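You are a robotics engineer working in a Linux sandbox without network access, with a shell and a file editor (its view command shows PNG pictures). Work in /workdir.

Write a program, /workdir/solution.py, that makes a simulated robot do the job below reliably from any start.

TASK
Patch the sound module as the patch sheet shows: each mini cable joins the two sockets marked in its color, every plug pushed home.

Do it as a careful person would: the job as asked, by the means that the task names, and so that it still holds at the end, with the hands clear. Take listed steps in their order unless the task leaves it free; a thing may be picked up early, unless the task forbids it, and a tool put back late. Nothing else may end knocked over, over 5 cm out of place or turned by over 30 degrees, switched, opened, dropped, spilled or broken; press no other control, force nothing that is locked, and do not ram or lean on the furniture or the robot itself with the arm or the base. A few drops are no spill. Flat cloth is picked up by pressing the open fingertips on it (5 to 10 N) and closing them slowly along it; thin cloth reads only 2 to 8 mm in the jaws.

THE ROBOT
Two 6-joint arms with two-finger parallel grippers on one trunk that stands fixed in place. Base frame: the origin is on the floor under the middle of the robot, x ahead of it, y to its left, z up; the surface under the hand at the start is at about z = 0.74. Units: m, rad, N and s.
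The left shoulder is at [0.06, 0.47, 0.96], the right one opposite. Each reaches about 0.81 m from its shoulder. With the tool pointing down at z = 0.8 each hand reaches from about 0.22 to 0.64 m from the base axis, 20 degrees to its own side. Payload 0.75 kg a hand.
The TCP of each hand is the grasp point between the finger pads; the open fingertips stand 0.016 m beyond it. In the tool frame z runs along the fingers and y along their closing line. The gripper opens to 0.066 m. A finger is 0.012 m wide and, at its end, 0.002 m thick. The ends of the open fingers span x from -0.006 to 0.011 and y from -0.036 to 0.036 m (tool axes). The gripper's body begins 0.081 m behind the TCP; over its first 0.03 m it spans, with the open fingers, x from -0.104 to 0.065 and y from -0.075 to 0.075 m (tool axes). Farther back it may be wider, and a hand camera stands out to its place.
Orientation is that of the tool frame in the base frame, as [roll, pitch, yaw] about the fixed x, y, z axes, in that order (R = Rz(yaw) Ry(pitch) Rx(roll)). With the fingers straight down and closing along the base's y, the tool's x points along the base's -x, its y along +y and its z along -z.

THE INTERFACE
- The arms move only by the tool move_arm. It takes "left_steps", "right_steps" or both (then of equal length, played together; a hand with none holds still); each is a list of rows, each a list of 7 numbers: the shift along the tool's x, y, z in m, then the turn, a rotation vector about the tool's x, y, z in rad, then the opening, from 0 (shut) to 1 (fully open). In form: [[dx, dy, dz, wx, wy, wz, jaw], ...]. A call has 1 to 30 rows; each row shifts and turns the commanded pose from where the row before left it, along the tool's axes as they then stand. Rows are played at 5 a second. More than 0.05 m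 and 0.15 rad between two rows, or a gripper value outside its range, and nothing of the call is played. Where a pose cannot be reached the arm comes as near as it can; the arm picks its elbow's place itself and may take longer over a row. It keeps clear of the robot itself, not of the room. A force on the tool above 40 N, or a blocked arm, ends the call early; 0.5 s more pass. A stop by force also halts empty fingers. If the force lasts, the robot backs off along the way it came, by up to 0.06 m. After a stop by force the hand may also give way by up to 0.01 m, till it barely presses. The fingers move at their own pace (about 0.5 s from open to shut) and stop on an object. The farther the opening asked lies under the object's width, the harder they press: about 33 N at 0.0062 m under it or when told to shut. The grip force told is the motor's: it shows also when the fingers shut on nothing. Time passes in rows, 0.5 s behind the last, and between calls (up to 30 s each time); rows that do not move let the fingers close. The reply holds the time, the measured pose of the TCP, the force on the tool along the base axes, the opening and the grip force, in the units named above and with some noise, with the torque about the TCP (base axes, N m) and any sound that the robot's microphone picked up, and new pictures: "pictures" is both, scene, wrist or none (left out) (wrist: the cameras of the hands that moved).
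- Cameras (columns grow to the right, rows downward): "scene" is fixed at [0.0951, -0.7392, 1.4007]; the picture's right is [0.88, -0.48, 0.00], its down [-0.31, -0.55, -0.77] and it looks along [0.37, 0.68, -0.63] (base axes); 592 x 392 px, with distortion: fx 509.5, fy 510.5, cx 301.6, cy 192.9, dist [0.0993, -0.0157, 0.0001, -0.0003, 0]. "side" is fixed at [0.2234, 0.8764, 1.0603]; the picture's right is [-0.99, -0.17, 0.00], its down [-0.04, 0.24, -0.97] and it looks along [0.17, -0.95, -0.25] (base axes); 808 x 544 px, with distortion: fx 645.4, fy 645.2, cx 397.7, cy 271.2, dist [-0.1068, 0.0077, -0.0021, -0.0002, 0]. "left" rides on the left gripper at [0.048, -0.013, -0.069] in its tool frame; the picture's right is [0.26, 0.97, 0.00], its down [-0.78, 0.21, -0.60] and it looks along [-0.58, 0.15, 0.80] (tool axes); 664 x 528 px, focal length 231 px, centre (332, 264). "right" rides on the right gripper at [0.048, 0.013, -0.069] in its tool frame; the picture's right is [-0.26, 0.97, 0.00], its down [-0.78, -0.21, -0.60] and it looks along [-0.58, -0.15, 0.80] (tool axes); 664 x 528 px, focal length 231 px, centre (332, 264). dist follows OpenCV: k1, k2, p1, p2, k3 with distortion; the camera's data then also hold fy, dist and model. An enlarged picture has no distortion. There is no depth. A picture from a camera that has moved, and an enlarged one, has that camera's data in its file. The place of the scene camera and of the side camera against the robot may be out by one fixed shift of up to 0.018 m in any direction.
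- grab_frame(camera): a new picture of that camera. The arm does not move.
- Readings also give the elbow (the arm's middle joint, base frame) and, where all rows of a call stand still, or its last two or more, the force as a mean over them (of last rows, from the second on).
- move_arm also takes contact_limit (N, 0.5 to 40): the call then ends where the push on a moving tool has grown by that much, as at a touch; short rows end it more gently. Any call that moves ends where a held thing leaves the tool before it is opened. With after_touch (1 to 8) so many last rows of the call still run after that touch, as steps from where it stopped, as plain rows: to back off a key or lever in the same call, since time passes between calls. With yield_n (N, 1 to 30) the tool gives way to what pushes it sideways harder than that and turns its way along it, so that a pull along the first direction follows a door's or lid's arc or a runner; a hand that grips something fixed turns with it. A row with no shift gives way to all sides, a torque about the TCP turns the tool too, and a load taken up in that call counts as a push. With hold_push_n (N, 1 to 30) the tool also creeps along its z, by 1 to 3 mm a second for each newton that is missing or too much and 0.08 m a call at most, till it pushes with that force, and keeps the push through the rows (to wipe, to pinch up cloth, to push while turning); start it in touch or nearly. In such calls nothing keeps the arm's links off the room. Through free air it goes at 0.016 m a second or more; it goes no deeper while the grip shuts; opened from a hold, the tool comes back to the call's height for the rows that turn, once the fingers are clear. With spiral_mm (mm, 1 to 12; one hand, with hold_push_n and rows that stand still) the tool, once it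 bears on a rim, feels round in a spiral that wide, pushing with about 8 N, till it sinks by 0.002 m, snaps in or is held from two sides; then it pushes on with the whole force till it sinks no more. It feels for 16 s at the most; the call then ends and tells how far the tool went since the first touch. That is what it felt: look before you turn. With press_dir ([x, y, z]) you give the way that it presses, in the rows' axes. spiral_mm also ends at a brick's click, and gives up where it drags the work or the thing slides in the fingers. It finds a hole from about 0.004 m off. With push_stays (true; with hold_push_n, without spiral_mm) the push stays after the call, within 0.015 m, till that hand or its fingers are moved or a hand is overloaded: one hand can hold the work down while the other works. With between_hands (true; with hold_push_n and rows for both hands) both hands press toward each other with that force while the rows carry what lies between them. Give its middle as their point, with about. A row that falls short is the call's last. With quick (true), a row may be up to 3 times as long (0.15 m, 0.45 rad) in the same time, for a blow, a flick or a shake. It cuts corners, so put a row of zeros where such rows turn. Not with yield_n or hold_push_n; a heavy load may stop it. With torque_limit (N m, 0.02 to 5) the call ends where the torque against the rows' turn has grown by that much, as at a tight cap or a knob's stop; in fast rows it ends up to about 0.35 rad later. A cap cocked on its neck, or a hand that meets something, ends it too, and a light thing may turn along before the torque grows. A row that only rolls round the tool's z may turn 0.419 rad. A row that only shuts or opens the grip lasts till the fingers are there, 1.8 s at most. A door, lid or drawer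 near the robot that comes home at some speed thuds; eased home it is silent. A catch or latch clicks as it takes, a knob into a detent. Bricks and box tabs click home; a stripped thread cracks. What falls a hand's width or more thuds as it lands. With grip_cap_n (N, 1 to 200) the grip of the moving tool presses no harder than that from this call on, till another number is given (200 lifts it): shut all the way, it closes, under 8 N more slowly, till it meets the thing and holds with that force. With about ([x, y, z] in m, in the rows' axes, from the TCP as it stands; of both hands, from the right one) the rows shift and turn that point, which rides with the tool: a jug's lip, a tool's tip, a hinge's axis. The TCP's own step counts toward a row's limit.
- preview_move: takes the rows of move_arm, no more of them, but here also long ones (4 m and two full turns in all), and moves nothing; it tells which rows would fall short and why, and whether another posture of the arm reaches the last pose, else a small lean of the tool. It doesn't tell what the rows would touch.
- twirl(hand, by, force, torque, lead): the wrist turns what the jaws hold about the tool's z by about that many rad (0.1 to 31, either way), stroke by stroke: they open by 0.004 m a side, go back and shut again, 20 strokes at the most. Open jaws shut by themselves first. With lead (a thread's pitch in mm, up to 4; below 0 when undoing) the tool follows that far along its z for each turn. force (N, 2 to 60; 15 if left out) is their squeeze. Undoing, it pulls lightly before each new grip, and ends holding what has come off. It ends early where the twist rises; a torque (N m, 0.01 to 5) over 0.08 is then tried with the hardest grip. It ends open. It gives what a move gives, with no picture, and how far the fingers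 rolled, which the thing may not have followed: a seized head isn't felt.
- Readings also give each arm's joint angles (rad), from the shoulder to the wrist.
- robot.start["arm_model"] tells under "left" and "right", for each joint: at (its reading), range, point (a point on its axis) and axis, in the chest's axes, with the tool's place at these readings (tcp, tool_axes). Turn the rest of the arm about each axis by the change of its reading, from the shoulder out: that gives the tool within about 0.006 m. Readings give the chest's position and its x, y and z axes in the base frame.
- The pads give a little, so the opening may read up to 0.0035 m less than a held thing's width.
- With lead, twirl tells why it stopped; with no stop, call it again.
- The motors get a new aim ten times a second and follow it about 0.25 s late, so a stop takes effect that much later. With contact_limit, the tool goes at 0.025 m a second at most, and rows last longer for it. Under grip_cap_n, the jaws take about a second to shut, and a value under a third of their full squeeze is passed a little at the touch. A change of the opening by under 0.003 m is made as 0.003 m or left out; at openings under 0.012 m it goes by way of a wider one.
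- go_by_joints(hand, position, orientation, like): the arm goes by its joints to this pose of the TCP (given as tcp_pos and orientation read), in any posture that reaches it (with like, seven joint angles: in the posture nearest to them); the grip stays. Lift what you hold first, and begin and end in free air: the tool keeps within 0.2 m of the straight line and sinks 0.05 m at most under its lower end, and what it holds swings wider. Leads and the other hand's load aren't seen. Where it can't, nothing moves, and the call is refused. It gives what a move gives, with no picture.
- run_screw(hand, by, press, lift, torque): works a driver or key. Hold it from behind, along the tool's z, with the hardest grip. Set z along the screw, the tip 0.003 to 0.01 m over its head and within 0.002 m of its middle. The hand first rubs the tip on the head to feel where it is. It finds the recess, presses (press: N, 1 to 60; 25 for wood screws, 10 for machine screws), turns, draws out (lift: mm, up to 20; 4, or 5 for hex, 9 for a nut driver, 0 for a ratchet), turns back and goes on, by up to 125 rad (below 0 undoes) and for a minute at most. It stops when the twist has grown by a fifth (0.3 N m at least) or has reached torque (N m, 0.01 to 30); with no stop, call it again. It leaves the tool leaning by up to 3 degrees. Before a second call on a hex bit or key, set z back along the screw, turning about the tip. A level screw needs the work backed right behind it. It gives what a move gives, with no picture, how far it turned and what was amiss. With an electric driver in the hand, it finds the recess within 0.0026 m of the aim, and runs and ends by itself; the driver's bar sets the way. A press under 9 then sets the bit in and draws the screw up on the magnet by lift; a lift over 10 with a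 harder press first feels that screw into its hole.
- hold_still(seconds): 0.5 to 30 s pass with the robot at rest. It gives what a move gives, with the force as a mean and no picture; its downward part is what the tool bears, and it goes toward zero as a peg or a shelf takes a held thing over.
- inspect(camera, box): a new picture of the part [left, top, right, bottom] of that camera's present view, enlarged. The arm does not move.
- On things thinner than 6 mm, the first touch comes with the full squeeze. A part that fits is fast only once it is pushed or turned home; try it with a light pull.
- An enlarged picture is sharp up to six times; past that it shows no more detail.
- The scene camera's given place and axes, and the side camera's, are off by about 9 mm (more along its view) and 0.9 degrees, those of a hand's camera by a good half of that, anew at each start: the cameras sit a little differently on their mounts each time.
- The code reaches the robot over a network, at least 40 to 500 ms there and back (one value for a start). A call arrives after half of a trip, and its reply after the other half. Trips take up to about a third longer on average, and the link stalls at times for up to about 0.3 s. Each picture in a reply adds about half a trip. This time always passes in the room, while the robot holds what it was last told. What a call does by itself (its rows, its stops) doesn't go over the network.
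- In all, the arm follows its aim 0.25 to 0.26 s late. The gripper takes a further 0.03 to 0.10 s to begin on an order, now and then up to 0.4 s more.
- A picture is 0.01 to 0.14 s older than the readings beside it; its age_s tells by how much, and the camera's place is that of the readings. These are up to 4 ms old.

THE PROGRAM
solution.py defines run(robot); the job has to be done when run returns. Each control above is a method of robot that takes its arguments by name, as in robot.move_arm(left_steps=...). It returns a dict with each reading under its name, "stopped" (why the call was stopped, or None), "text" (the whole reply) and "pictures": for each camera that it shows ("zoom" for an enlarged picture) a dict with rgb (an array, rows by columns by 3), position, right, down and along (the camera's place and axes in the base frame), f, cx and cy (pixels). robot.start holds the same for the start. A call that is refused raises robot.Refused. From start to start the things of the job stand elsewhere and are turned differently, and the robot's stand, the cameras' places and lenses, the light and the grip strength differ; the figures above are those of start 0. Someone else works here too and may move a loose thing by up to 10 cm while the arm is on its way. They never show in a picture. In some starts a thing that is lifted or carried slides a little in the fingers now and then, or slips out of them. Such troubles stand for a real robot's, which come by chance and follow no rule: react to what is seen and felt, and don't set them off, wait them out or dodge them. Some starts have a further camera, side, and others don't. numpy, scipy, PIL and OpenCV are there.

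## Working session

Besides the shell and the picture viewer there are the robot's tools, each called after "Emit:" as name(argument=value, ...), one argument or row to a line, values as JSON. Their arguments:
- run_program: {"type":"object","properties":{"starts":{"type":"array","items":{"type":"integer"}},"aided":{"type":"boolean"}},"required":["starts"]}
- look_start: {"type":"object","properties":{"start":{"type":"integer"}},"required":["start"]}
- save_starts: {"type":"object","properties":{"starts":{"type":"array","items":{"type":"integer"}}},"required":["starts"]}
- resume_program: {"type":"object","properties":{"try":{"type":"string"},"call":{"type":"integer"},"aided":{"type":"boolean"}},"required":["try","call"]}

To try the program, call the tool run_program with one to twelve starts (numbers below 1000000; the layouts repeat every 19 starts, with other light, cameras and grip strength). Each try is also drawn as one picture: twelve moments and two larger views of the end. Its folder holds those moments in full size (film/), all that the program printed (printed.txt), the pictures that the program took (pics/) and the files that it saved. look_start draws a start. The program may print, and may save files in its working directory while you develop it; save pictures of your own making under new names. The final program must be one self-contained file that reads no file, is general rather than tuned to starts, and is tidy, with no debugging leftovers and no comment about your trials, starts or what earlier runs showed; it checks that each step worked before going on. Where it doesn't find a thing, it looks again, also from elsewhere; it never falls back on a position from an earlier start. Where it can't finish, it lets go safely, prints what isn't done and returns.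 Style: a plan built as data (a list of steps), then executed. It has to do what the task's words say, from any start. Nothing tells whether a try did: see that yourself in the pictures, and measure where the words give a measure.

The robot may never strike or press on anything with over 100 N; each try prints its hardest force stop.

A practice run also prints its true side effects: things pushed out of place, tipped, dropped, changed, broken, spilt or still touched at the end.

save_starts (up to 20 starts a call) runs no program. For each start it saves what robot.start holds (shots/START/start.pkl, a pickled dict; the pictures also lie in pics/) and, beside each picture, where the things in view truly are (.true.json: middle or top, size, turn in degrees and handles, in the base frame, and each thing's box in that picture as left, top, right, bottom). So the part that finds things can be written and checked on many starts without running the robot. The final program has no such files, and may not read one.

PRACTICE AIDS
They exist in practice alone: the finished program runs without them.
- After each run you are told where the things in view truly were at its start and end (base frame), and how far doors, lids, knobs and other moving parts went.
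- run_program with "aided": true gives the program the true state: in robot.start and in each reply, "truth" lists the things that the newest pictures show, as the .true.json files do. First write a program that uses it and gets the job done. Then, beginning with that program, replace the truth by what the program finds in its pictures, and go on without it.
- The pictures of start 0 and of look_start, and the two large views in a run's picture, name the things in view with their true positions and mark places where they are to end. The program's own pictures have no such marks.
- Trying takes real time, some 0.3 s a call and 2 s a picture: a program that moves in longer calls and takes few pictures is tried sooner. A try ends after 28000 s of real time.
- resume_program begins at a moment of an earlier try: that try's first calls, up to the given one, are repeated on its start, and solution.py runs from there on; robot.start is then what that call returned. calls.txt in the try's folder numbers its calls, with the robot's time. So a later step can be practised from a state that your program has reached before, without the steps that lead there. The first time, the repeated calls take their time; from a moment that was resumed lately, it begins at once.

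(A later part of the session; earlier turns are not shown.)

View /workdir/v/a.png

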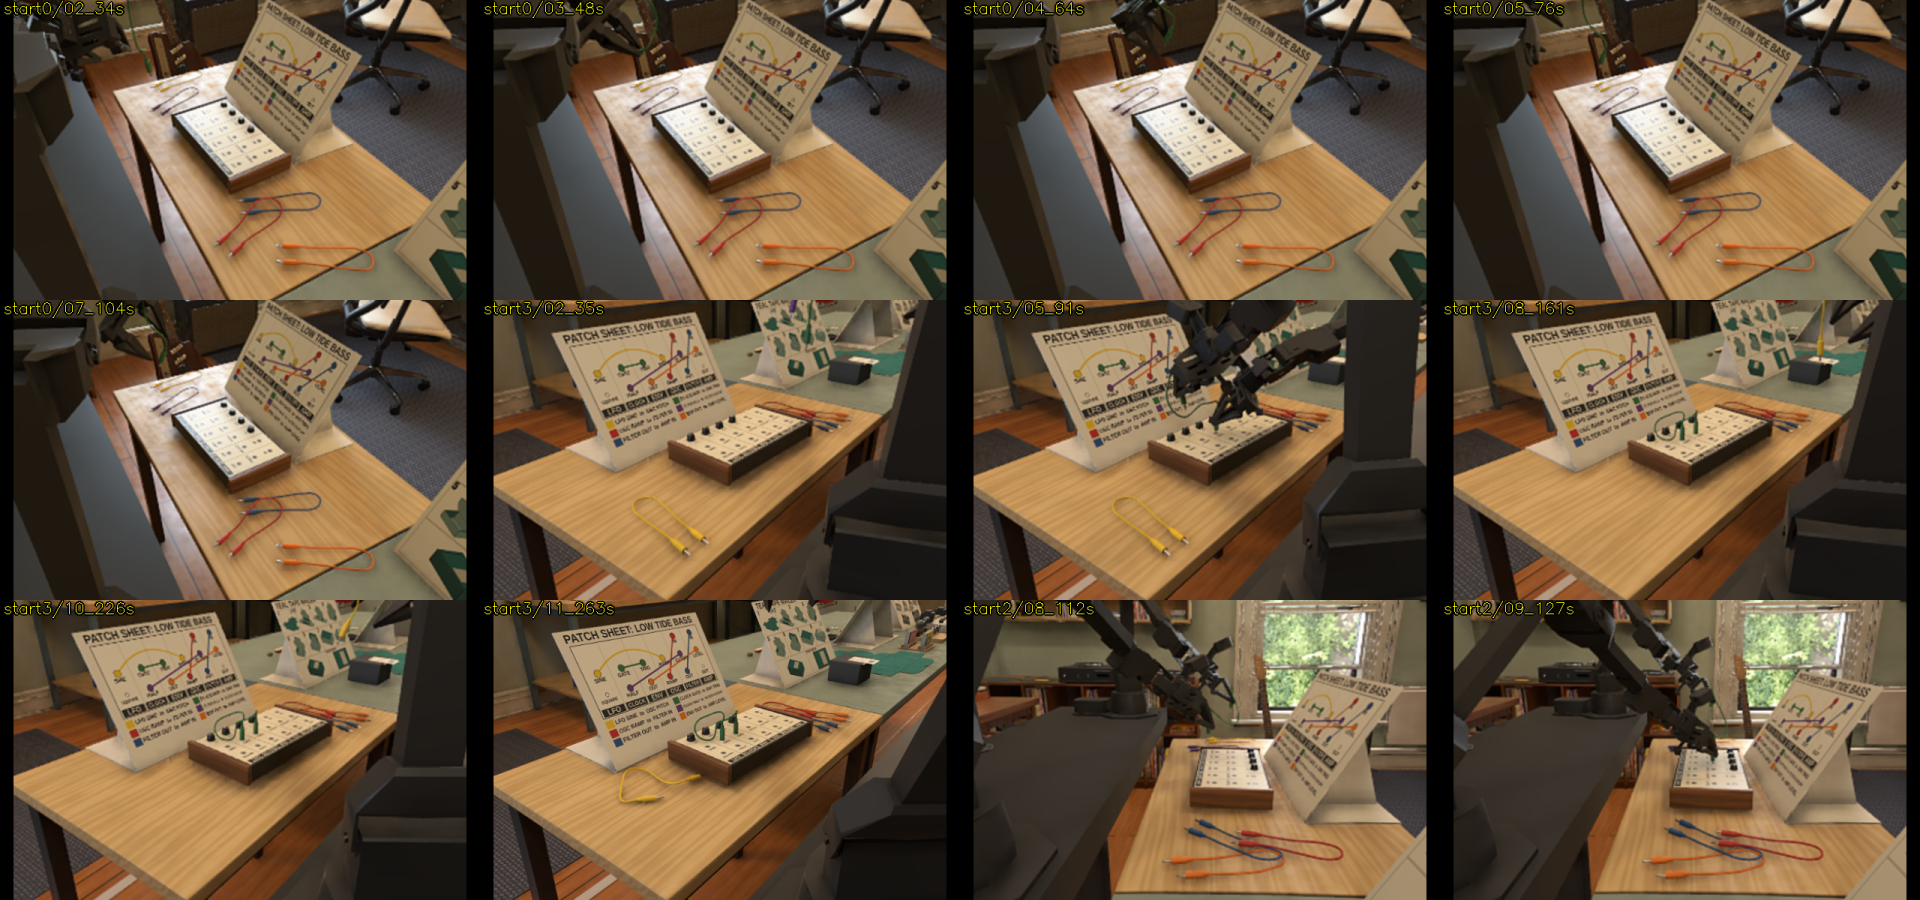

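```bash
cd /workdir && ls && wc -l src/*.py dev/*.py
```

```text
build.py
dev
exp
pics
runs
shots
solution.py
src
src_old
start0
v
   95 src/a_geometry.py
  100 src/b_arm.py
   82 src/c_picture.py
  173 src/d_board.py
  134 src/e_plug.py
   59 src/f_world.py
  160 src/g_rig.py
  120 src/h_survey.py
  224 src/i_hold.py
  163 src/j_socket.py
   82 src/k_job.py
    7 src/l_run.py
    7 dev/d1.py
   54 dev/hook.py
   34 dev/k.py
    6 dev/r.py
   33 dev/survey0.py
 1533 total
```

```bash
cd /workdir && cat src/a_geometry.py src/b_arm.py src/c_picture.py
```

```text
import collections
import contextlib
import functools
import itertools

import cv2
import numpy as np
from scipy.spatial.transform import Rotation

HANDS = ("left", "right")
OTHER = {"left": "right", "right": "left"}
SIDE = {"left": 1, "right": -1}
X, Y, Z = np.eye(3)
DEG = np.pi / 180


class Trouble(Exception):
    """A step did not have its effect."""


# ------------------------------------------------------------------ geometry

def length(v):
    return np.linalg.norm(v, axis=-1)


def unit(v):
    return v / np.maximum(length(v), 1e-12)[..., None]


def frame(rotation=np.eye(3), position=(0, 0, 0)):
    """A 4 x 4 pose, or a stack of them."""
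    stack = np.broadcast_shapes(np.shape(rotation)[:-2], np.shape(position)[:-1])
    pose = np.zeros(stack + (4, 4))
    pose[..., :3, :3], pose[..., :3, 3], pose[..., 3, 3] = rotation, position, 1
    return pose


def shift(vector):
    return frame(position=vector)


def inverse(pose):
    return np.linalg.inv(pose)


def carry(pose, points):
    """Points given in a frame, expressed in that frame's parent."""
    return np.asarray(points) @ pose[:3, :3].T + pose[:3, 3]


def rotation(vector):
    vector = np.asarray(vector, float)
    matrices = Rotation.from_rotvec(vector.reshape(-1, 3)).as_matrix()
    return matrices.reshape(vector.shape + (3,))


def about(axis, angle):
    return rotation(np.multiply.outer(angle, axis))


def rotation_vector(pose):
    return Rotation.from_matrix(pose[..., :3, :3]).as_rotvec()


def aligning(a, b):
    """The smallest rotation that takes direction a to direction b."""
    normal = np.cross(a, b) + 1e-9 * X
    return rotation(unit(normal) * np.arctan2(length(normal), np.dot(a, b)))


def blend(a, b, parts):
    """Poses at the given parts of the straight way from pose a to pose b."""
    turn = np.multiply.outer(parts, rotation_vector(inverse(a) @ b))
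    way = np.multiply.outer(parts, b[:3, 3] - a[:3, 3])
    return frame(a[:3, :3] @ rotation(turn), a[:3, 3] + way)


def attitude(heading, pitch, roll=0.0):
    """Tool axes: fingers raised from straight down by pitch, toward heading."""
    return about(Z, heading) @ about(Y, np.pi - pitch) @ about(Z, roll)


def combinations(*choices):
    """One flat array for each list of choices, covering all their combinations."""
    return [grid.ravel() for grid in np.meshgrid(*choices, indexing="ij")]


def retracted(pose, distance):
    return pose @ shift(-distance * Z)


def level(direction):
    return unit(direction * (1, 1, 0))


# ---------------------------------------------------------------------- arms

UPPER_ARM, FOREARM, HAND = np.hypot(0.3, 0.06), 0.3, 0.2
ELBOW_OFFSET = np.arctan2(0.06, 0.3)
# Working ranges: the elbow and the wrist stay bent, away from their singularities.
JOINT_LOW = np.array([-2.6, -1.5, ELBOW_OFFSET + 0.3, -2.95, 0.25, -2.95])
JOINT_HIGH = np.array([2.6, 1.17, 2.9, 2.95, 2.1, 2.95])
# How far friction lets each joint rest behind its command.
JOINT_PLAY = np.array([0.004, 0.017, 0.008, 0.005, 0.006, 0.004])
JOINT_STIFFNESS = np.array([160, 215, 440, 52, 110, 50])
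FULL_OPENING = 0.066
FINGER_END, FINGER_MIDDLE = 0.016, 0.0045


def hand_spheres(side, opening):
    """Spheres (x, y, z, radius) that cover a hand, in its tool frame."""
    spheres = [(0, 0, -0.14, 0.04), (0, 0, -0.19, 0.036),
               (0.054, -0.014 * side, -0.078, 0.016), (0.036, -0.013 * side, -0.092, 0.012),
               (-0.087, 0, -0.116, 0.026), (-0.05, 0, -0.118, 0.022)]
    spheres += [(0, y, -0.103, 0.027) for y in (-0.052, -0.018, 0.018, 0.052)]
    for z, radius in ((0.012, 0.004), (0.002, 0.007), (-0.012, 0.011), (-0.032, 0.017), (-0.058, 0.023)):
        aside = opening / 2 + 0.7 * radius - 0.002
        spheres += [(FINGER_MIDDLE, sign * aside, z, radius) for sign in (-1, 1)]
    return np.array(spheres)


class Arm:
    """One arm's kinematics and its latest readings."""

    def __init__(self, name, start):
        self.name, self.side = name, SIDE[name]
        self.shoulder = np.array(start["chest position"]) + (0.06, 0.47 * self.side, 0)
        self.lead = np.zeros(6)
        self.jaw = 1.0
        self.grip = None
        self.read(start)
        self.lens = Picture(start["pictures"][name])
        self.mount = inverse(self.pose) @ self.lens.pose
        self.home = self.solve(frame(attitude(-0.5 * self.side, 25 * DEG), (0.3, 0.24 * self.side, 1.1)))[0]

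    def read(self, reply):
        turn = Rotation.from_euler("xyz", reply[self.name + "_orientation"])
        self.pose = frame(turn.as_matrix(), reply[self.name + "_tcp_pos"])
        self.joints = self.solve(self.pose)[0]
        self.opening = reply[self.name + "_opening"]
        self.force = np.array(reply[self.name + "_wrist_force"])  # DEV

    def links(self, joints):
        """The tool's pose and the elbow's place for joint angles."""
        q = np.moveaxis(joints, -1, 0)
        waist = about(Z, q[0])
        upper, fore = waist @ about(Y, q[1] + ELBOW_OFFSET), waist @ about(Y, q[1] + q[2])
        tool = fore @ about(Z, q[3]) @ about(Y, q[4]) @ about(Z, q[5])
        elbow = self.shoulder + UPPER_ARM * upper[..., 2]
        return frame(tool, elbow + FOREARM * fore[..., 2] + HAND * tool[..., 2]), elbow

    def solve(self, pose):
        """Joint angles for a tool pose, and their least margin (negative: out of reach)."""
        wrist = pose[..., :3, 3] - HAND * pose[..., :3, 2] - self.shoulder
        cosine = (length(wrist) ** 2 - UPPER_ARM ** 2 - FOREARM ** 2) / (2 * UPPER_ARM * FOREARM)
        bend = np.arccos(np.clip(cosine, -1, 1))
        waist = np.arctan2(wrist[..., 1], wrist[..., 0])
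        lean = (np.arctan2(length(wrist[..., :2]), wrist[..., 2])
                - np.arctan2(FOREARM * np.sin(bend), UPPER_ARM + FOREARM * np.cos(bend)))
        w = about(Y, -lean - bend) @ about(Z, -waist) @ pose[..., :3, :3]
        joints = np.stack([waist, lean - ELBOW_OFFSET, bend + ELBOW_OFFSET,
                           np.arctan2(w[..., 1, 2], w[..., 0, 2]),
                           np.arccos(np.clip(w[..., 2, 2], -1, 1)),
                           np.arctan2(w[..., 2, 1], -w[..., 2, 0])], -1)
        return joints, np.minimum(joints - JOINT_LOW, JOINT_HIGH - joints).min(-1)

    def spheres(self, joints, opening=None):
        """Centres and radii of spheres that cover the hand and the arm."""
        pose, elbow = self.links(joints)
        hand = hand_spheres(self.side, self.opening if opening is None else opening)
        centres = hand[:, :3] @ np.swapaxes(pose[..., :3, :3], -1, -2) + pose[..., None, :3, 3]
        wrist = pose[..., :3, 3] - HAND * pose[..., :3, 2]
        arm = [wrist + (elbow - wrist) * part for part in (0.2, 0.4, 0.6, 0.8, 1)]
        return np.concatenate([centres, np.stack(arm, -2)], -2), np.r_[hand[:, 3], [0.04] * len(arm)]

    def aims(self, track):
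        """Joint commands for a track, from the present one on: each joint is led by its play."""
        aims, lead = [self.joints + self.lead], self.lead
        for before, joints in zip([self.joints, *track], track):
            lead = np.clip(lead + 10 * (joints - before), -JOINT_PLAY, JOINT_PLAY)
            aims.append(joints + lead)
        return np.array(aims)

    def give(self, force):
        """How far the joints give way when the tool exerts a force."""
        places = self.links(self.joints + 1e-6 * np.eye(7, 6))[0][:, :3, 3]
        return (places[:6] - places[6]) @ force / 1e-6 / JOINT_STIFFNESS

    def steps(self, track):
        """Shifts and turns, in the tool's axes, from each pose of a joint track to the next."""
        poses = self.links(track)[0]
        steps = inverse(poses[:-1]) @ poses[1:]
        return np.c_[steps[:, :3, 3], rotation_vector(steps)]


# ------------------------------------------------------------------ pictures

# Colours as (log red/green, log blue/green).
COLOURS = {"green": (-0.29, -0.42), "yellow": (0.28, -1.12), "red": (1.0, -0.26),
           "purple": (0.38, 0.35), "blue": (-0.15, 0.19), "orange": (0.7, -0.9)}
BACKGROUND = [(0.04, -0.05), (0.12, -0.22), (0.26, -0.48), (0.38, -0.62), (0.47, -0.5), (0.3, -0.25), (0, -0.25)]


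def sample(image, pixels):
    """The image's values at pixel positions of any array shape."""
    shape = pixels.shape[:-1]
    grid = np.clip(pixels, -1e4, 1e4).astype(np.float32).reshape(-1, shape[-1], 2)
    values = cv2.remap(image, grid[..., 0], grid[..., 1], cv2.INTER_LINEAR, borderMode=cv2.BORDER_REPLICATE)
    return values.reshape(shape + image.shape[2:])


def blur(image, sigma):
    return cv2.GaussianBlur(image.astype(np.float32), (0, 0), sigma)


def peaks(scores, offsets):
    """For each row of scores: the offset of its peak, between samples, and the peak's height."""
    k = np.clip(scores.argmax(1), 1, len(offsets) - 2)
    before, top, after = (scores[np.arange(len(k)), k + i] for i in (-1, 0, 1))
    part = np.clip(0.5 * (before - after) / np.minimum(before - 2 * top + after, -1e-9), -1, 1)
    return offsets[k] + part * (offsets[1] - offsets[0]), top


def colour_tables():
    """For each colour, a table from chroma (50 cells a unit, 0 in the middle) to likeness, 0 to 1."""
    chroma = np.stack(np.meshgrid(*[np.arange(-100, 101) / 50] * 2), -1)[:, :, None]
    gaps = {name: length(chroma - np.outer((0.8, 1, 1.2), colour)).min(2) for name, colour in COLOURS.items()}
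    background = length(chroma - BACKGROUND).min(2)
    rivals = {name: np.min([background] + [gaps[other] for other in gaps if other != name], 0) for name in gaps}
    return {name: np.clip(0.5 + 1.1 * (rivals[name] - gaps[name]) / (rivals[name] + gaps[name]), 0, 1).astype(np.float32)
            for name in gaps}


COLOUR_TABLES = colour_tables()


class Picture:
    """A hand camera's picture, with its pinhole model and its pose in the base frame."""

    def __init__(self, data):
        self.rgb, self.focus = data["rgb"], data["f"]
        self.centre = np.array([data["cx"], data["cy"]]) - 0.5
        self.size = np.array(self.rgb.shape[1::-1])
        axes = Rotation.from_matrix(np.transpose([data["right"], data["down"], data["along"]]))
        self.pose = frame(axes.as_matrix(), data["position"])
        self.smooth = blur(self.rgb, 0.8) + 12
        self.level = 0.5 * (self.smooth.min(2) + self.smooth.mean(2))
        self.hidden = np.zeros(self.level.shape, np.uint8)

    def pixel(self, points):
        return points[..., :2] / np.maximum(points[..., 2:], 1e-4) * self.focus + self.centre

    def ray(self, pixels):
        slope = (pixels - self.centre) / self.focus
        return unit(np.concatenate([slope, np.ones_like(slope[..., :1])], -1))

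    def slope(self, points, across):
        """How far points move across the picture, in given directions, per metre of their shift."""
        depth = points[:, 2:]
        return np.c_[across, -(across * points[:, :2]).sum(1, keepdims=True) / depth] * self.focus / depth

    def shows(self, pixels, border=1):
        return ((pixels >= border) & (pixels <= self.size - 1 - border)).all(-1)

    def hide(self, corners):
        """Mark what lies behind the hull of these points as hidden."""
        cv2.fillConvexPoly(self.hidden, cv2.convexHull(self.pixel(corners).round().astype(np.int32)), 1)

    def clear(self, pixels):
        return sample(self.hidden, pixels) == 0

    def likeness(self, colour):
        """How much each pixel looks like this colour, from 0 to 1."""
        chroma = np.log(self.smooth[..., ::2] / self.smooth[..., 1:2])
        return sample(COLOUR_TABLES[colour], 100 + 50 * chroma)
```

```bash
cd /workdir && cat src/d_board.py src/e_plug.py src/f_world.py
```

```text
# ------------------------------------------- the panel, the sheet, the fingers

TABLE_Z, PANEL_Z = 0.74, 0.785
SHEET_SLOPE, SHEET_FOOT, SHEET_TOP, SHEET_SIDE = 61 * DEG, -0.204, 0.097, 0.21
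# Sockets as (row, column): row 0 is at the front, column 0 on the left.
SOCKETS = [(row, column) for row in range(3) for column in range(6) if row < 2 or column > 3]


def edge(start, end, light, count):
    """Rows of (point, tangent, direction to the light side) along a straight edge."""
    return np.c_[np.linspace(start, end, count), np.tile([*unit(np.subtract(end, start)), *light], (count, 1))]


def edge_pixels(picture, pose, edges):
    """Pixels of edge points, their normals in the picture, and pixels per metre across them."""
    points, tangents, light = edges[:, :3], edges[:, 3:6], edges[:, 6:]
    seen = picture.pixel(carry(pose, points))
    across = unit((picture.pixel(carry(pose, points + 1e-4 * tangents)) - seen)[:, ::-1] * (1, -1))
    scale = ((picture.pixel(carry(pose, points + 1e-4 * light)) - seen) * across).sum(1) * 1e4
    return seen, across * np.sign(scale)[:, None], abs(scale)


def fit_edges(picture, pose, edges, reaches, stiffness=(1e4,) * 3 + (1e2,) * 3, anchor=None):
    """Pull a rigid model's edges onto the picture's: its pose in the camera, hits and hit rate."""
    offsets = np.linspace(-1, 1, 25)
    for reach in reaches:
        seen, across, scale = edge_pixels(picture, pose, edges)
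        shown = picture.shows(seen, 4) & (carry(pose, edges[:, :3])[:, 2] > 0.02) & picture.clear(seen)
        if shown.sum() < 20:
            return pose, 0, 0
        points, seen, across = edges[shown, :3], seen[shown], across[shown]
        span = np.maximum(scale[shown] * reach, 2.5)
        line = seen[:, None] + across[:, None] * np.outer(span, offsets)[..., None]
        light, dark = (sample(picture.level, line + sign * across[:, None]) for sign in (1, -1))
        rise = (light - dark) / light.mean(1, keepdims=True)
        offset, strength = peaks(rise * (1 - 0.4 * offsets ** 2), offsets)
        found, sharp = seen + across * (offset * span)[:, None], strength > 0.08
        for narrowing in 0.7 ** np.arange(6):
            placed = carry(pose, points)
            miss = ((found - picture.pixel(placed)) * across).sum(1)
            slope = picture.slope(placed, across)
            weight = sharp / (1 + (miss / np.maximum(0.4, 0.5 * span * narrowing)) ** 2) ** 2
            pose = stepped(pose, np.c_[slope, np.cross(placed, slope)], miss, weight, stiffness, anchor)
    hits = sharp & (abs(miss) < 0.8)
    return pose, hits.sum(), hits.mean()


def stepped(pose, slopes, misses, weights, stiffness, anchor=None):
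    """The pose after one least-squares step; a stiffness holds it toward the anchor."""
    drift = np.eye(4) if anchor is None else pose @ inverse(anchor)
    pull = slopes.T * weights
    step = np.linalg.solve(pull @ slopes + np.diag(stiffness),
                           pull @ misses - stiffness * np.r_[drift[:3, 3], rotation_vector(drift)])
    return frame(rotation(step[3:]), step[:3]) @ pose


class Board:
    """A light, flat face with the sockets as dark dots, column lines, headers and a border.

    Its frame has x along the columns, y to the left and z out of the face.
    """

    def __init__(self, pitch, radius, header, back, side):
        self.pitch, self.radius = np.array(pitch), radius
        self.dots = np.array([[(r - 1) * pitch[0], (2.5 - c) * pitch[1], 0] for r, c in SOCKETS])
        turns = about(Z, np.arange(16) * np.pi / 8)
        edges = [np.c_[dot + radius * turns[..., 0], turns[..., 1], turns[..., 0]] for dot in self.dots]
        front, rear = header + 0.004, back - 0.005
        for sign in (-1, 1):
            for y in np.arange(-2, 3) * pitch[1] + sign * 0.0004:
                edges.append(edge((front, y, 0), (rear, y, 0), sign * Y, 10))
            edges.append(edge((front, sign * side, 0), (rear, sign * side, 0), -sign * Y, 20))
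        for y in (np.arange(6) - 2.5) * pitch[1]:
            edges.append(edge((header, y - 0.4 * pitch[1], 0), (header, y + 0.4 * pitch[1], 0), X, 8))
        self.edges = np.vstack(edges + [edge((back, -0.95 * side, 0), (back, 0.95 * side, 0), -X, 30)])

    def dot(self, socket):
        return self.dots[SOCKETS.index(socket)]

    def fit(self, picture, pose):
        return fit_edges(picture, pose, self.edges, (0.003, 0.002, 0.001, 0.001))

    def dark_dots(self, picture, guess, spread):
        """Places in the guessed plane where the picture shows dots of the right size."""
        cell = self.radius / 6
        half = self.pitch * (1.6, 3.1) + spread
        x, y = np.meshgrid(*(np.arange(-h, h, cell / 2) for h in half), indexing="ij")
        pixels = picture.pixel(carry(guess, np.stack([x, y, 0 * x], -1)))
        flat = np.where(picture.shows(pixels), np.log(sample(picture.level, pixels)), 0)
        flat = blur(cv2.resize(flat, None, fx=0.5, fy=0.5, interpolation=cv2.INTER_AREA), 0.8)
        cells = np.stack(np.indices(flat.shape)[::-1], -1)
        contrast = np.sort([sample(flat, cells + 8.5 * way) - sample(flat, cells + 4 * way)
                            for way in about(Z, np.arange(12) * np.pi / 6)[:, :2, 0]], 0).clip(None, 0.6)
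        score = contrast[1] - 0.3 * (contrast[10] - contrast[1]) + 0.1 * contrast.mean(0).clip(0)
        tops = np.argwhere((score == cv2.dilate(score, np.ones((11, 11)))) & (score > 0.04))
        return (tops[np.argsort(-score[tuple(tops.T)])[:40]] + 0.25) * cell - half

    @staticmethod
    def pose_from_dots(picture, guess, dots, pixels):
        pose, dots, across = guess, np.repeat(dots, 2, 0), np.tile(np.eye(2), (len(dots), 1))
        for narrowing in 0.6 ** np.arange(8):
            placed = carry(pose, dots)
            metres = placed[:, 2] / picture.focus
            miss = ((np.repeat(pixels, 2, 0) - picture.pixel(placed)) * across).sum(1) * metres
            slope = picture.slope(placed, across) * metres[:, None]
            weight = 1 / (1 + (miss / (0.03 * narrowing + 0.001)) ** 2)
            pose = stepped(pose, np.c_[slope, np.cross(placed, slope)], miss, weight, (1e-3,) * 3 + (1e-4,) * 3, guess)
        return pose

    def find(self, picture, guess, spread):
        """The board's pose in the camera's frame, within spread of the guess, or None."""
        places = self.dark_dots(picture, guess, spread)
        seen, model = places @ (1, 1j), self.dots[:, :2] @ (1, 1j)
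        matches = set()
        for a, b in itertools.permutations(seen, 2):
            twist = (b - a) / (1j * self.pitch[1])
            if abs(abs(twist) - 1) > 0.25 or abs(np.angle(twist)) > 0.45:
                continue
            for dot in model[abs(model - a) < 1.3 * spread]:
                gaps = abs((a + twist * (model - dot))[:, None] - seen)
                near = gaps.min(1) < 0.005 + 0.05 * abs(model - dot)
                if near.sum() >= 3:
                    matches.add(tuple(np.where(near, gaps.argmin(1), -1)))
        steps = [step for step in (seen[:5, None] - model).ravel() if abs(step) < min(spread, 0.045)]
        fits = [self.fit(picture, guess @ shift((step.real, step.imag, 0))) for step in [0j] + steps[:5]]
        for match in map(np.array, sorted(matches, key=lambda m: m.count(-1))[:4]):
            pixels = picture.pixel(carry(guess, np.c_[places, 0 * seen.real][match[match >= 0]]))
            fits.append(self.fit(picture, self.pose_from_dots(picture, guess, self.dots[match >= 0], pixels)))
        best = max(fits, key=lambda fit: fit[1])
        # The pattern repeats: where the guess is loose, the neighbouring readings must fit worse.
        for _ in range(3 if spread > 0.02 else 0):
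            rivals = [self.fit(picture, best[0] @ shift([*step, 0]))
                      for step in [(0, 1), (0, -1), (1, 0), (-1, 0)] * self.pitch]
            if max(fit[1] for fit in rivals) <= best[1]:
                break
            best = max(rivals, key=lambda fit: fit[1])
        self.last = best  # DEV
        return best[0] if best[1] >= (70 if spread > 0.02 else 30) and best[2] >= 0.42 else None


PANEL = Board((0.046, 0.048), 0.0061, header=-0.0761, back=0.073, side=0.1485)
SHEET = Board((0.0472, 0.0622), 0.0085, header=-0.0747, back=0.064, side=0.188)


def finger_edges(opening, sign):
    """The outline of one finger's end as the hand's camera sees it, in the tool frame."""
    edges = np.vstack([edge((0.0008, 0, 0.016), (0.0075, 0, 0.016), Z, 6),
                       edge((-0.0013, 0, 0.014), (-0.0071, 0, -0.019), -X, 14),
                       edge((0.0117, -0.0012, 0.010), (0.0155, 0.0042, -0.006), X + Y, 10)])
    edges[:, 1] += opening / 2
    return edges * np.tile((1, sign, 1), 3)


def finger_corners(opening, sign):
    """Points whose hull is what one finger hides from the hand's camera."""
    corners = np.array([(-0.001, 0, 0.0165), (0.009, 0, 0.0165), (-0.013, 0, -0.052),
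                        (0.023, 0.015, -0.038), (0, 0.04, -0.05)])
    return (corners + opening / 2 * Y) * (1, sign, 1)


def find_mount(picture, mount, opening):
    """The camera's true pose in the tool frame, from where it sees the open fingertips; or None."""
    edges = np.vstack([finger_edges(opening, sign) for sign in (-1, 1)])
    tool = inverse(mount)
    across = 3 * edge_pixels(picture, tool, edges)[1]
    shifts = np.transpose(combinations(*[np.linspace(-0.012, 0.012, 19)] * 3))
    pixels = picture.pixel(carry(tool, edges[:, :3]) + shifts[:, None])
    contrast = np.log(sample(picture.level, pixels + across) / sample(picture.level, pixels - across))
    best = shift(shifts[contrast.clip(-0.5, 0.7).sum(1).argmax()]) @ tool
    pose, _, rate = fit_edges(picture, best, edges, (0.002, 0.001, 0.001), (1e4,) * 3 + (5e3,) * 3, tool)
    return inverse(pose) if rate > 0.7 else None


# --------------------------------------------------------------------- plugs
# A plug's frame has its origin at the pin's tip and its z along the pin, away from the cable.

PIN, BARREL_END, PLUG_END = 0.014, 0.040, 0.050
PIN_RADIUS, BARREL_RADIUS = 0.00175, 0.0055
PLUG_MIDDLE = 0.027


def plug_frame(point, axis, back=0.0):
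    """The frame of a plug whose axis passes through point, so far back from its tip."""
    return frame(aligning(Z, axis), point + back * axis)


def on_axis(plug, back):
    return plug[:3, 3] - np.multiply.outer(back, plug[:3, 2])


def plug_radius(back):
    return np.interp(back, (0, 0.0025, PIN, PIN + 1e-6, BARREL_END, BARREL_END + 1e-6, PLUG_END, PLUG_END + 1e-6),
                     (0.001, PIN_RADIUS, PIN_RADIUS, BARREL_RADIUS, BARREL_RADIUS, 0.0045, 0.0028, PIN_RADIUS))


SIDE_BACKS = np.r_[np.linspace(0.0152, 0.0388, 12), np.linspace(0.0415, 0.0488, 4), np.linspace(0.0035, 0.011, 4)]
RIM_ANGLES = np.array([-72, -58, -44, -31, 31, 44, 58, 72]) * DEG
ON_PIN = np.r_[np.tile(SIDE_BACKS < PIN, 2), np.zeros(len(RIM_ANGLES), bool)]
ON_RIM = np.arange(len(ON_PIN)) >= 2 * len(SIDE_BACKS)


def plug_outline(plug):
    """Points of a plug's silhouette and tangents, seen from the origin: both sides and the front rim."""
    tip, axis = plug[:3, 3], plug[:3, 2]
    side = unit(np.cross(axis, tip))
    near = np.cross(axis, side)
    radius = plug_radius(SIDE_BACKS)[:, None]
    lean = radius / abs(tip @ near)
    points = [on_axis(plug, SIDE_BACKS) + radius * (sign * side * np.sqrt(1 - lean.clip(0, 1) ** 2) + lean * near)
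              for sign in (-1, 1)]
    tangents = [np.tile(-sign * axis, (len(SIDE_BACKS), 1)) for sign in (-1, 1)]
    rim = on_axis(plug, PIN)
    bulge = near * np.sign(rim @ axis)
    sine, cosine = np.sin(RIM_ANGLES)[:, None], np.cos(RIM_ANGLES)[:, None]
    return (np.vstack(points + [rim + BARREL_RADIUS * (sine * side + cosine * bulge)]),
            np.vstack(tangents + [cosine * side - sine * bulge]))


def nudged(plug, step):
    """The plug shifted by step[:3] and turned about its middle by step[3:]."""
    return plug_frame(on_axis(plug, PLUG_MIDDLE) + step[:3], unit(plug[:3, 2] + plug[:3, :2] @ step[3:]), PLUG_MIDDLE)


def fit_plug(picture, likeness, plug, plane, slack):
    """Fit a plug's silhouette to the picture: its frame in the camera and the share that matches.

    The plug is expected in the plane z = 0 of the given frame, within slack (metres, radians).
    """
    offsets, steps = np.linspace(-1, 1, 33), np.diag([1e-5] * 3 + [1e-3] * 2)
    for reach in (0.005, 0.003, 0.0015, 0.001, 0.0008):
        points, tangents = plug_outline(plug)
        if not points[:, 2].min() > 0.03:
            return plug, 0
        seen, scale = picture.pixel(points), picture.focus / points[:, 2].mean()
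        outward = unit((picture.pixel(points + 1e-4 * tangents) - seen)[:, ::-1] * (-1, 1))[:, None]
        span, step = max(reach * scale, 2.5), max(reach * scale / 16, 0.7)
        line = seen[:, None] + outward * span * offsets[:, None]
        inner, outer = (sample(picture.smooth, line + sign * step * outward) for sign in (-1, 1))
        contrast = length(inner - outer) / length(inner).mean(1, keepdims=True)
        inner, outer = (sample(likeness, line + sign * (step + 1.8) * outward) for sign in (-1, 1))
        gate = np.where(ON_PIN[:, None], 0.5 * (reach < 0.002), np.clip(inner - 0.7 * outer, 0, 0.7) / 0.7)
        offset, strength = peaks(np.sqrt(contrast) * gate * (1 - 0.3 * offsets ** 2), offsets)
        shown = picture.shows(seen, 3) & picture.clear(seen)
        found, sharp = seen + outward[:, 0] * (offset * span)[:, None], shown & (strength > 0.08)
        noise = 0.25 + 0.00004 * scale

        def misses(plug):
            across = ((picture.pixel(plug_outline(plug)[0]) - found) * outward[:, 0]).sum(1)
            height = (on_axis(plug, PLUG_MIDDLE) - plane[:3, 3]) @ plane[:3, 2]
            return np.r_[across / noise, height / slack[0], plug[:3, 2] @ plane[:3, 2] / slack[1]]

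        for narrowing in (1, 0.5, 0.25, 0.15):
            miss = misses(plug)
            slopes = np.transpose([(misses(nudged(plug, step)) - miss) / step.max() for step in steps])
            width = max(1.5, 0.6 * span * narrowing / noise)
            weight = np.r_[sharp * np.where(ON_PIN, 0.15, 0.3) / (1 + (miss[:-2] / width) ** 2) ** 2, 1, 1]
            pull = slopes.T * weight * (1 if reach < 0.002 else np.r_[np.full(len(sharp), width ** -2), 1, 1])
            plug = nudged(plug, -np.linalg.solve(pull @ slopes + np.diag([1e4] * 3 + [10] * 2), pull @ miss))
    hits = sharp & (abs(misses(plug)[:-2]) < 3)
    fit_plug.last = found, hits, shown  # DEV
    if (hits & ON_RIM).sum() < 3 or (hits & ~ON_PIN).sum() < 14:
        return plug, 0
    return plug, hits[~ON_PIN].sum() / shown[~ON_PIN].sum()


@functools.cache
def plug_template(angle, cell):
    """Weights that reward a plug's colour on its body and punish it around; centred on its middle."""
    half = int(0.034 / cell) + 1
    x, y = (np.indices((6 * half + 3,) * 2) - (3 * half + 1)) * cell / 3
    back = PLUG_MIDDLE - x * np.cos(angle) - y * np.sin(angle)
    aside = abs(y * np.cos(angle) - x * np.sin(angle))
    body = (back > PIN) & (back < 0.058) & (aside < plug_radius(back))
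    around = (back > 0.005) & (back < 0.058) & (aside < 0.0095) & ((back < PIN - 0.001) | (aside > plug_radius(back) + 0.001))
    weights = (body / body.sum() - around / around.sum()).astype(np.float32)
    return 9 * cv2.resize(weights, (2 * half + 1,) * 2, interpolation=cv2.INTER_AREA)


def spot_plugs(picture, likeness, plane, spread, swing, scales):
    """Rough frames of plug-shaped patches in a plane, the likeliest first.

    They lie within spread of the plane's origin and point within swing of its x.
    """
    cell = 0.0014
    axis = np.arange(-spread - 0.035, spread + 0.035, cell)
    x, y = np.meshgrid(axis, axis, indexing="ij")
    points = carry(plane, np.stack([x, y, 0 * x], -1))
    pixels = picture.pixel(points)
    soft = blur(likeness, max(0.3, 0.4 * cell * picture.focus / length(plane[:3, 3])))
    flat = sample(soft, pixels) * picture.shows(pixels) * (np.hypot(x, y) < spread + 0.035)
    rows, columns = np.nonzero(blur(flat, 2) > 0.55)
    if not len(rows):
        return []
    window = np.s_[max(0, rows.min() - 25):rows.max() + 25, max(0, columns.min() - 25):columns.max() + 25]
    flat, points = flat[window], points[window]
    angles = np.arange(-swing, swing + 0.01, 12 * DEG)
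    kinds = list(itertools.product(angles, scales))
    scores = np.array([cv2.filter2D(flat, -1, plug_template(angle, cell / scale)) for angle, scale in kinds])
    best = scores.max(0)
    tops = np.argwhere((best == cv2.dilate(best, np.ones((13, 13)))) & (best > 0.33))
    plugs = []
    for i, j in tops[np.argsort(-best[tuple(tops.T)])[:4]]:
        angle, scale = kinds[scores[:, i, j].argmax()]
        plugs.append(plug_frame(points[i, j] / scale, plane[:3, :3] @ about(Z, angle)[:, 0], PLUG_MIDDLE))
    return plugs



# ------------------------------------------------------------------ obstacles

class World:
    """What is known of the room: boxes for the arms to keep clear of."""

    def __init__(self):
        self.panel = self.sheet = None
        self.wiring = {}  # for each colour, the two sockets that it is to join
        self.seated = {}  # for each socket that has a plug, its colour

    def place_panel(self, sightings):
        turn = np.mean([rotation_vector(panel)[2] for panel in sightings])
        self.panel = frame(about(Z, turn), [*np.mean(sightings, 0)[:2, 3], PANEL_Z])

    def socket(self, socket):
        return carry(self.panel, PANEL.dot(socket))

    def plug_box(self, socket):
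        return frame(self.panel[:3, :3], self.socket(socket) + 0.024 * Z), (0.005, 0.005, 0.024)

    def boxes(self, but=None):
        """Poses and half sizes: the table, the robot's deck and bases, the module, its plugs and the sheet."""
        boxes = [(shift((0.7, 0, TABLE_Z - 0.1)), (0.6, 1.5, 0.1)), (shift((0, 0, 0.735)), (0.17, 0.65, 0.1))]
        boxes += [(shift((0.06, 0.47 * side, 0.92)), (0.08, 0.08, 0.09)) for side in (-1, 1)]
        if self.panel is not None:
            boxes += [(self.panel @ shift((-0.009, 0, -0.025)), (0.092, 0.166, 0.025)),
                      (self.panel @ shift((0.052, 0.048, 0.009)), (0.011, 0.083, 0.009))]
            boxes += [self.plug_box(socket) for socket in self.seated if socket != but]
        if self.sheet is not None:
            half = (SHEET_TOP - SHEET_FOOT) / 2
            boxes.append((self.sheet @ shift((SHEET_FOOT + half, 0, -0.1)), (half, SHEET_SIDE, 0.1)))
        return boxes

    def gaps(self, arm, joints, opening=None, boxes=None):
        """For each posture, the arm's gap to each box (last axis); negative where they overlap."""
        centres, radii = arm.spheres(joints, opening)
        gaps = []
        for pose, half in boxes or self.boxes():
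            beyond = abs((centres - pose[:3, 3]) @ pose[:3, :3]) - half
            gaps.append((length(beyond.clip(0)) + beyond.max(-1).clip(None, 0) - radii).min(-1))
        return np.stack(gaps, -1)


def crowding(gaps, room):
    """A cost that grows as gaps fall below room, and steeply where things overlap."""
    return (1 - gaps / room).clip(0) ** 2 + 300 * (-0.003 - gaps).clip(0)


def gap_between(arms, postures):
    """The least gap between the two arms, for each pair of postures."""
    (a, a_radii), (b, b_radii) = (arm.spheres(joints) for arm, joints in zip(arms, postures))
    return (length(a[..., :, None, :] - b[..., None, :, :]) - a_radii[:, None] - b_radii).min((-1, -2))


def shortfall(gaps, wanted):
    """How far gaps along a way fall below what is wanted, or below what its two ends have."""
    return max(0, (np.minimum(wanted, np.minimum(gaps[0], gaps[-1])) - gaps).max())
```

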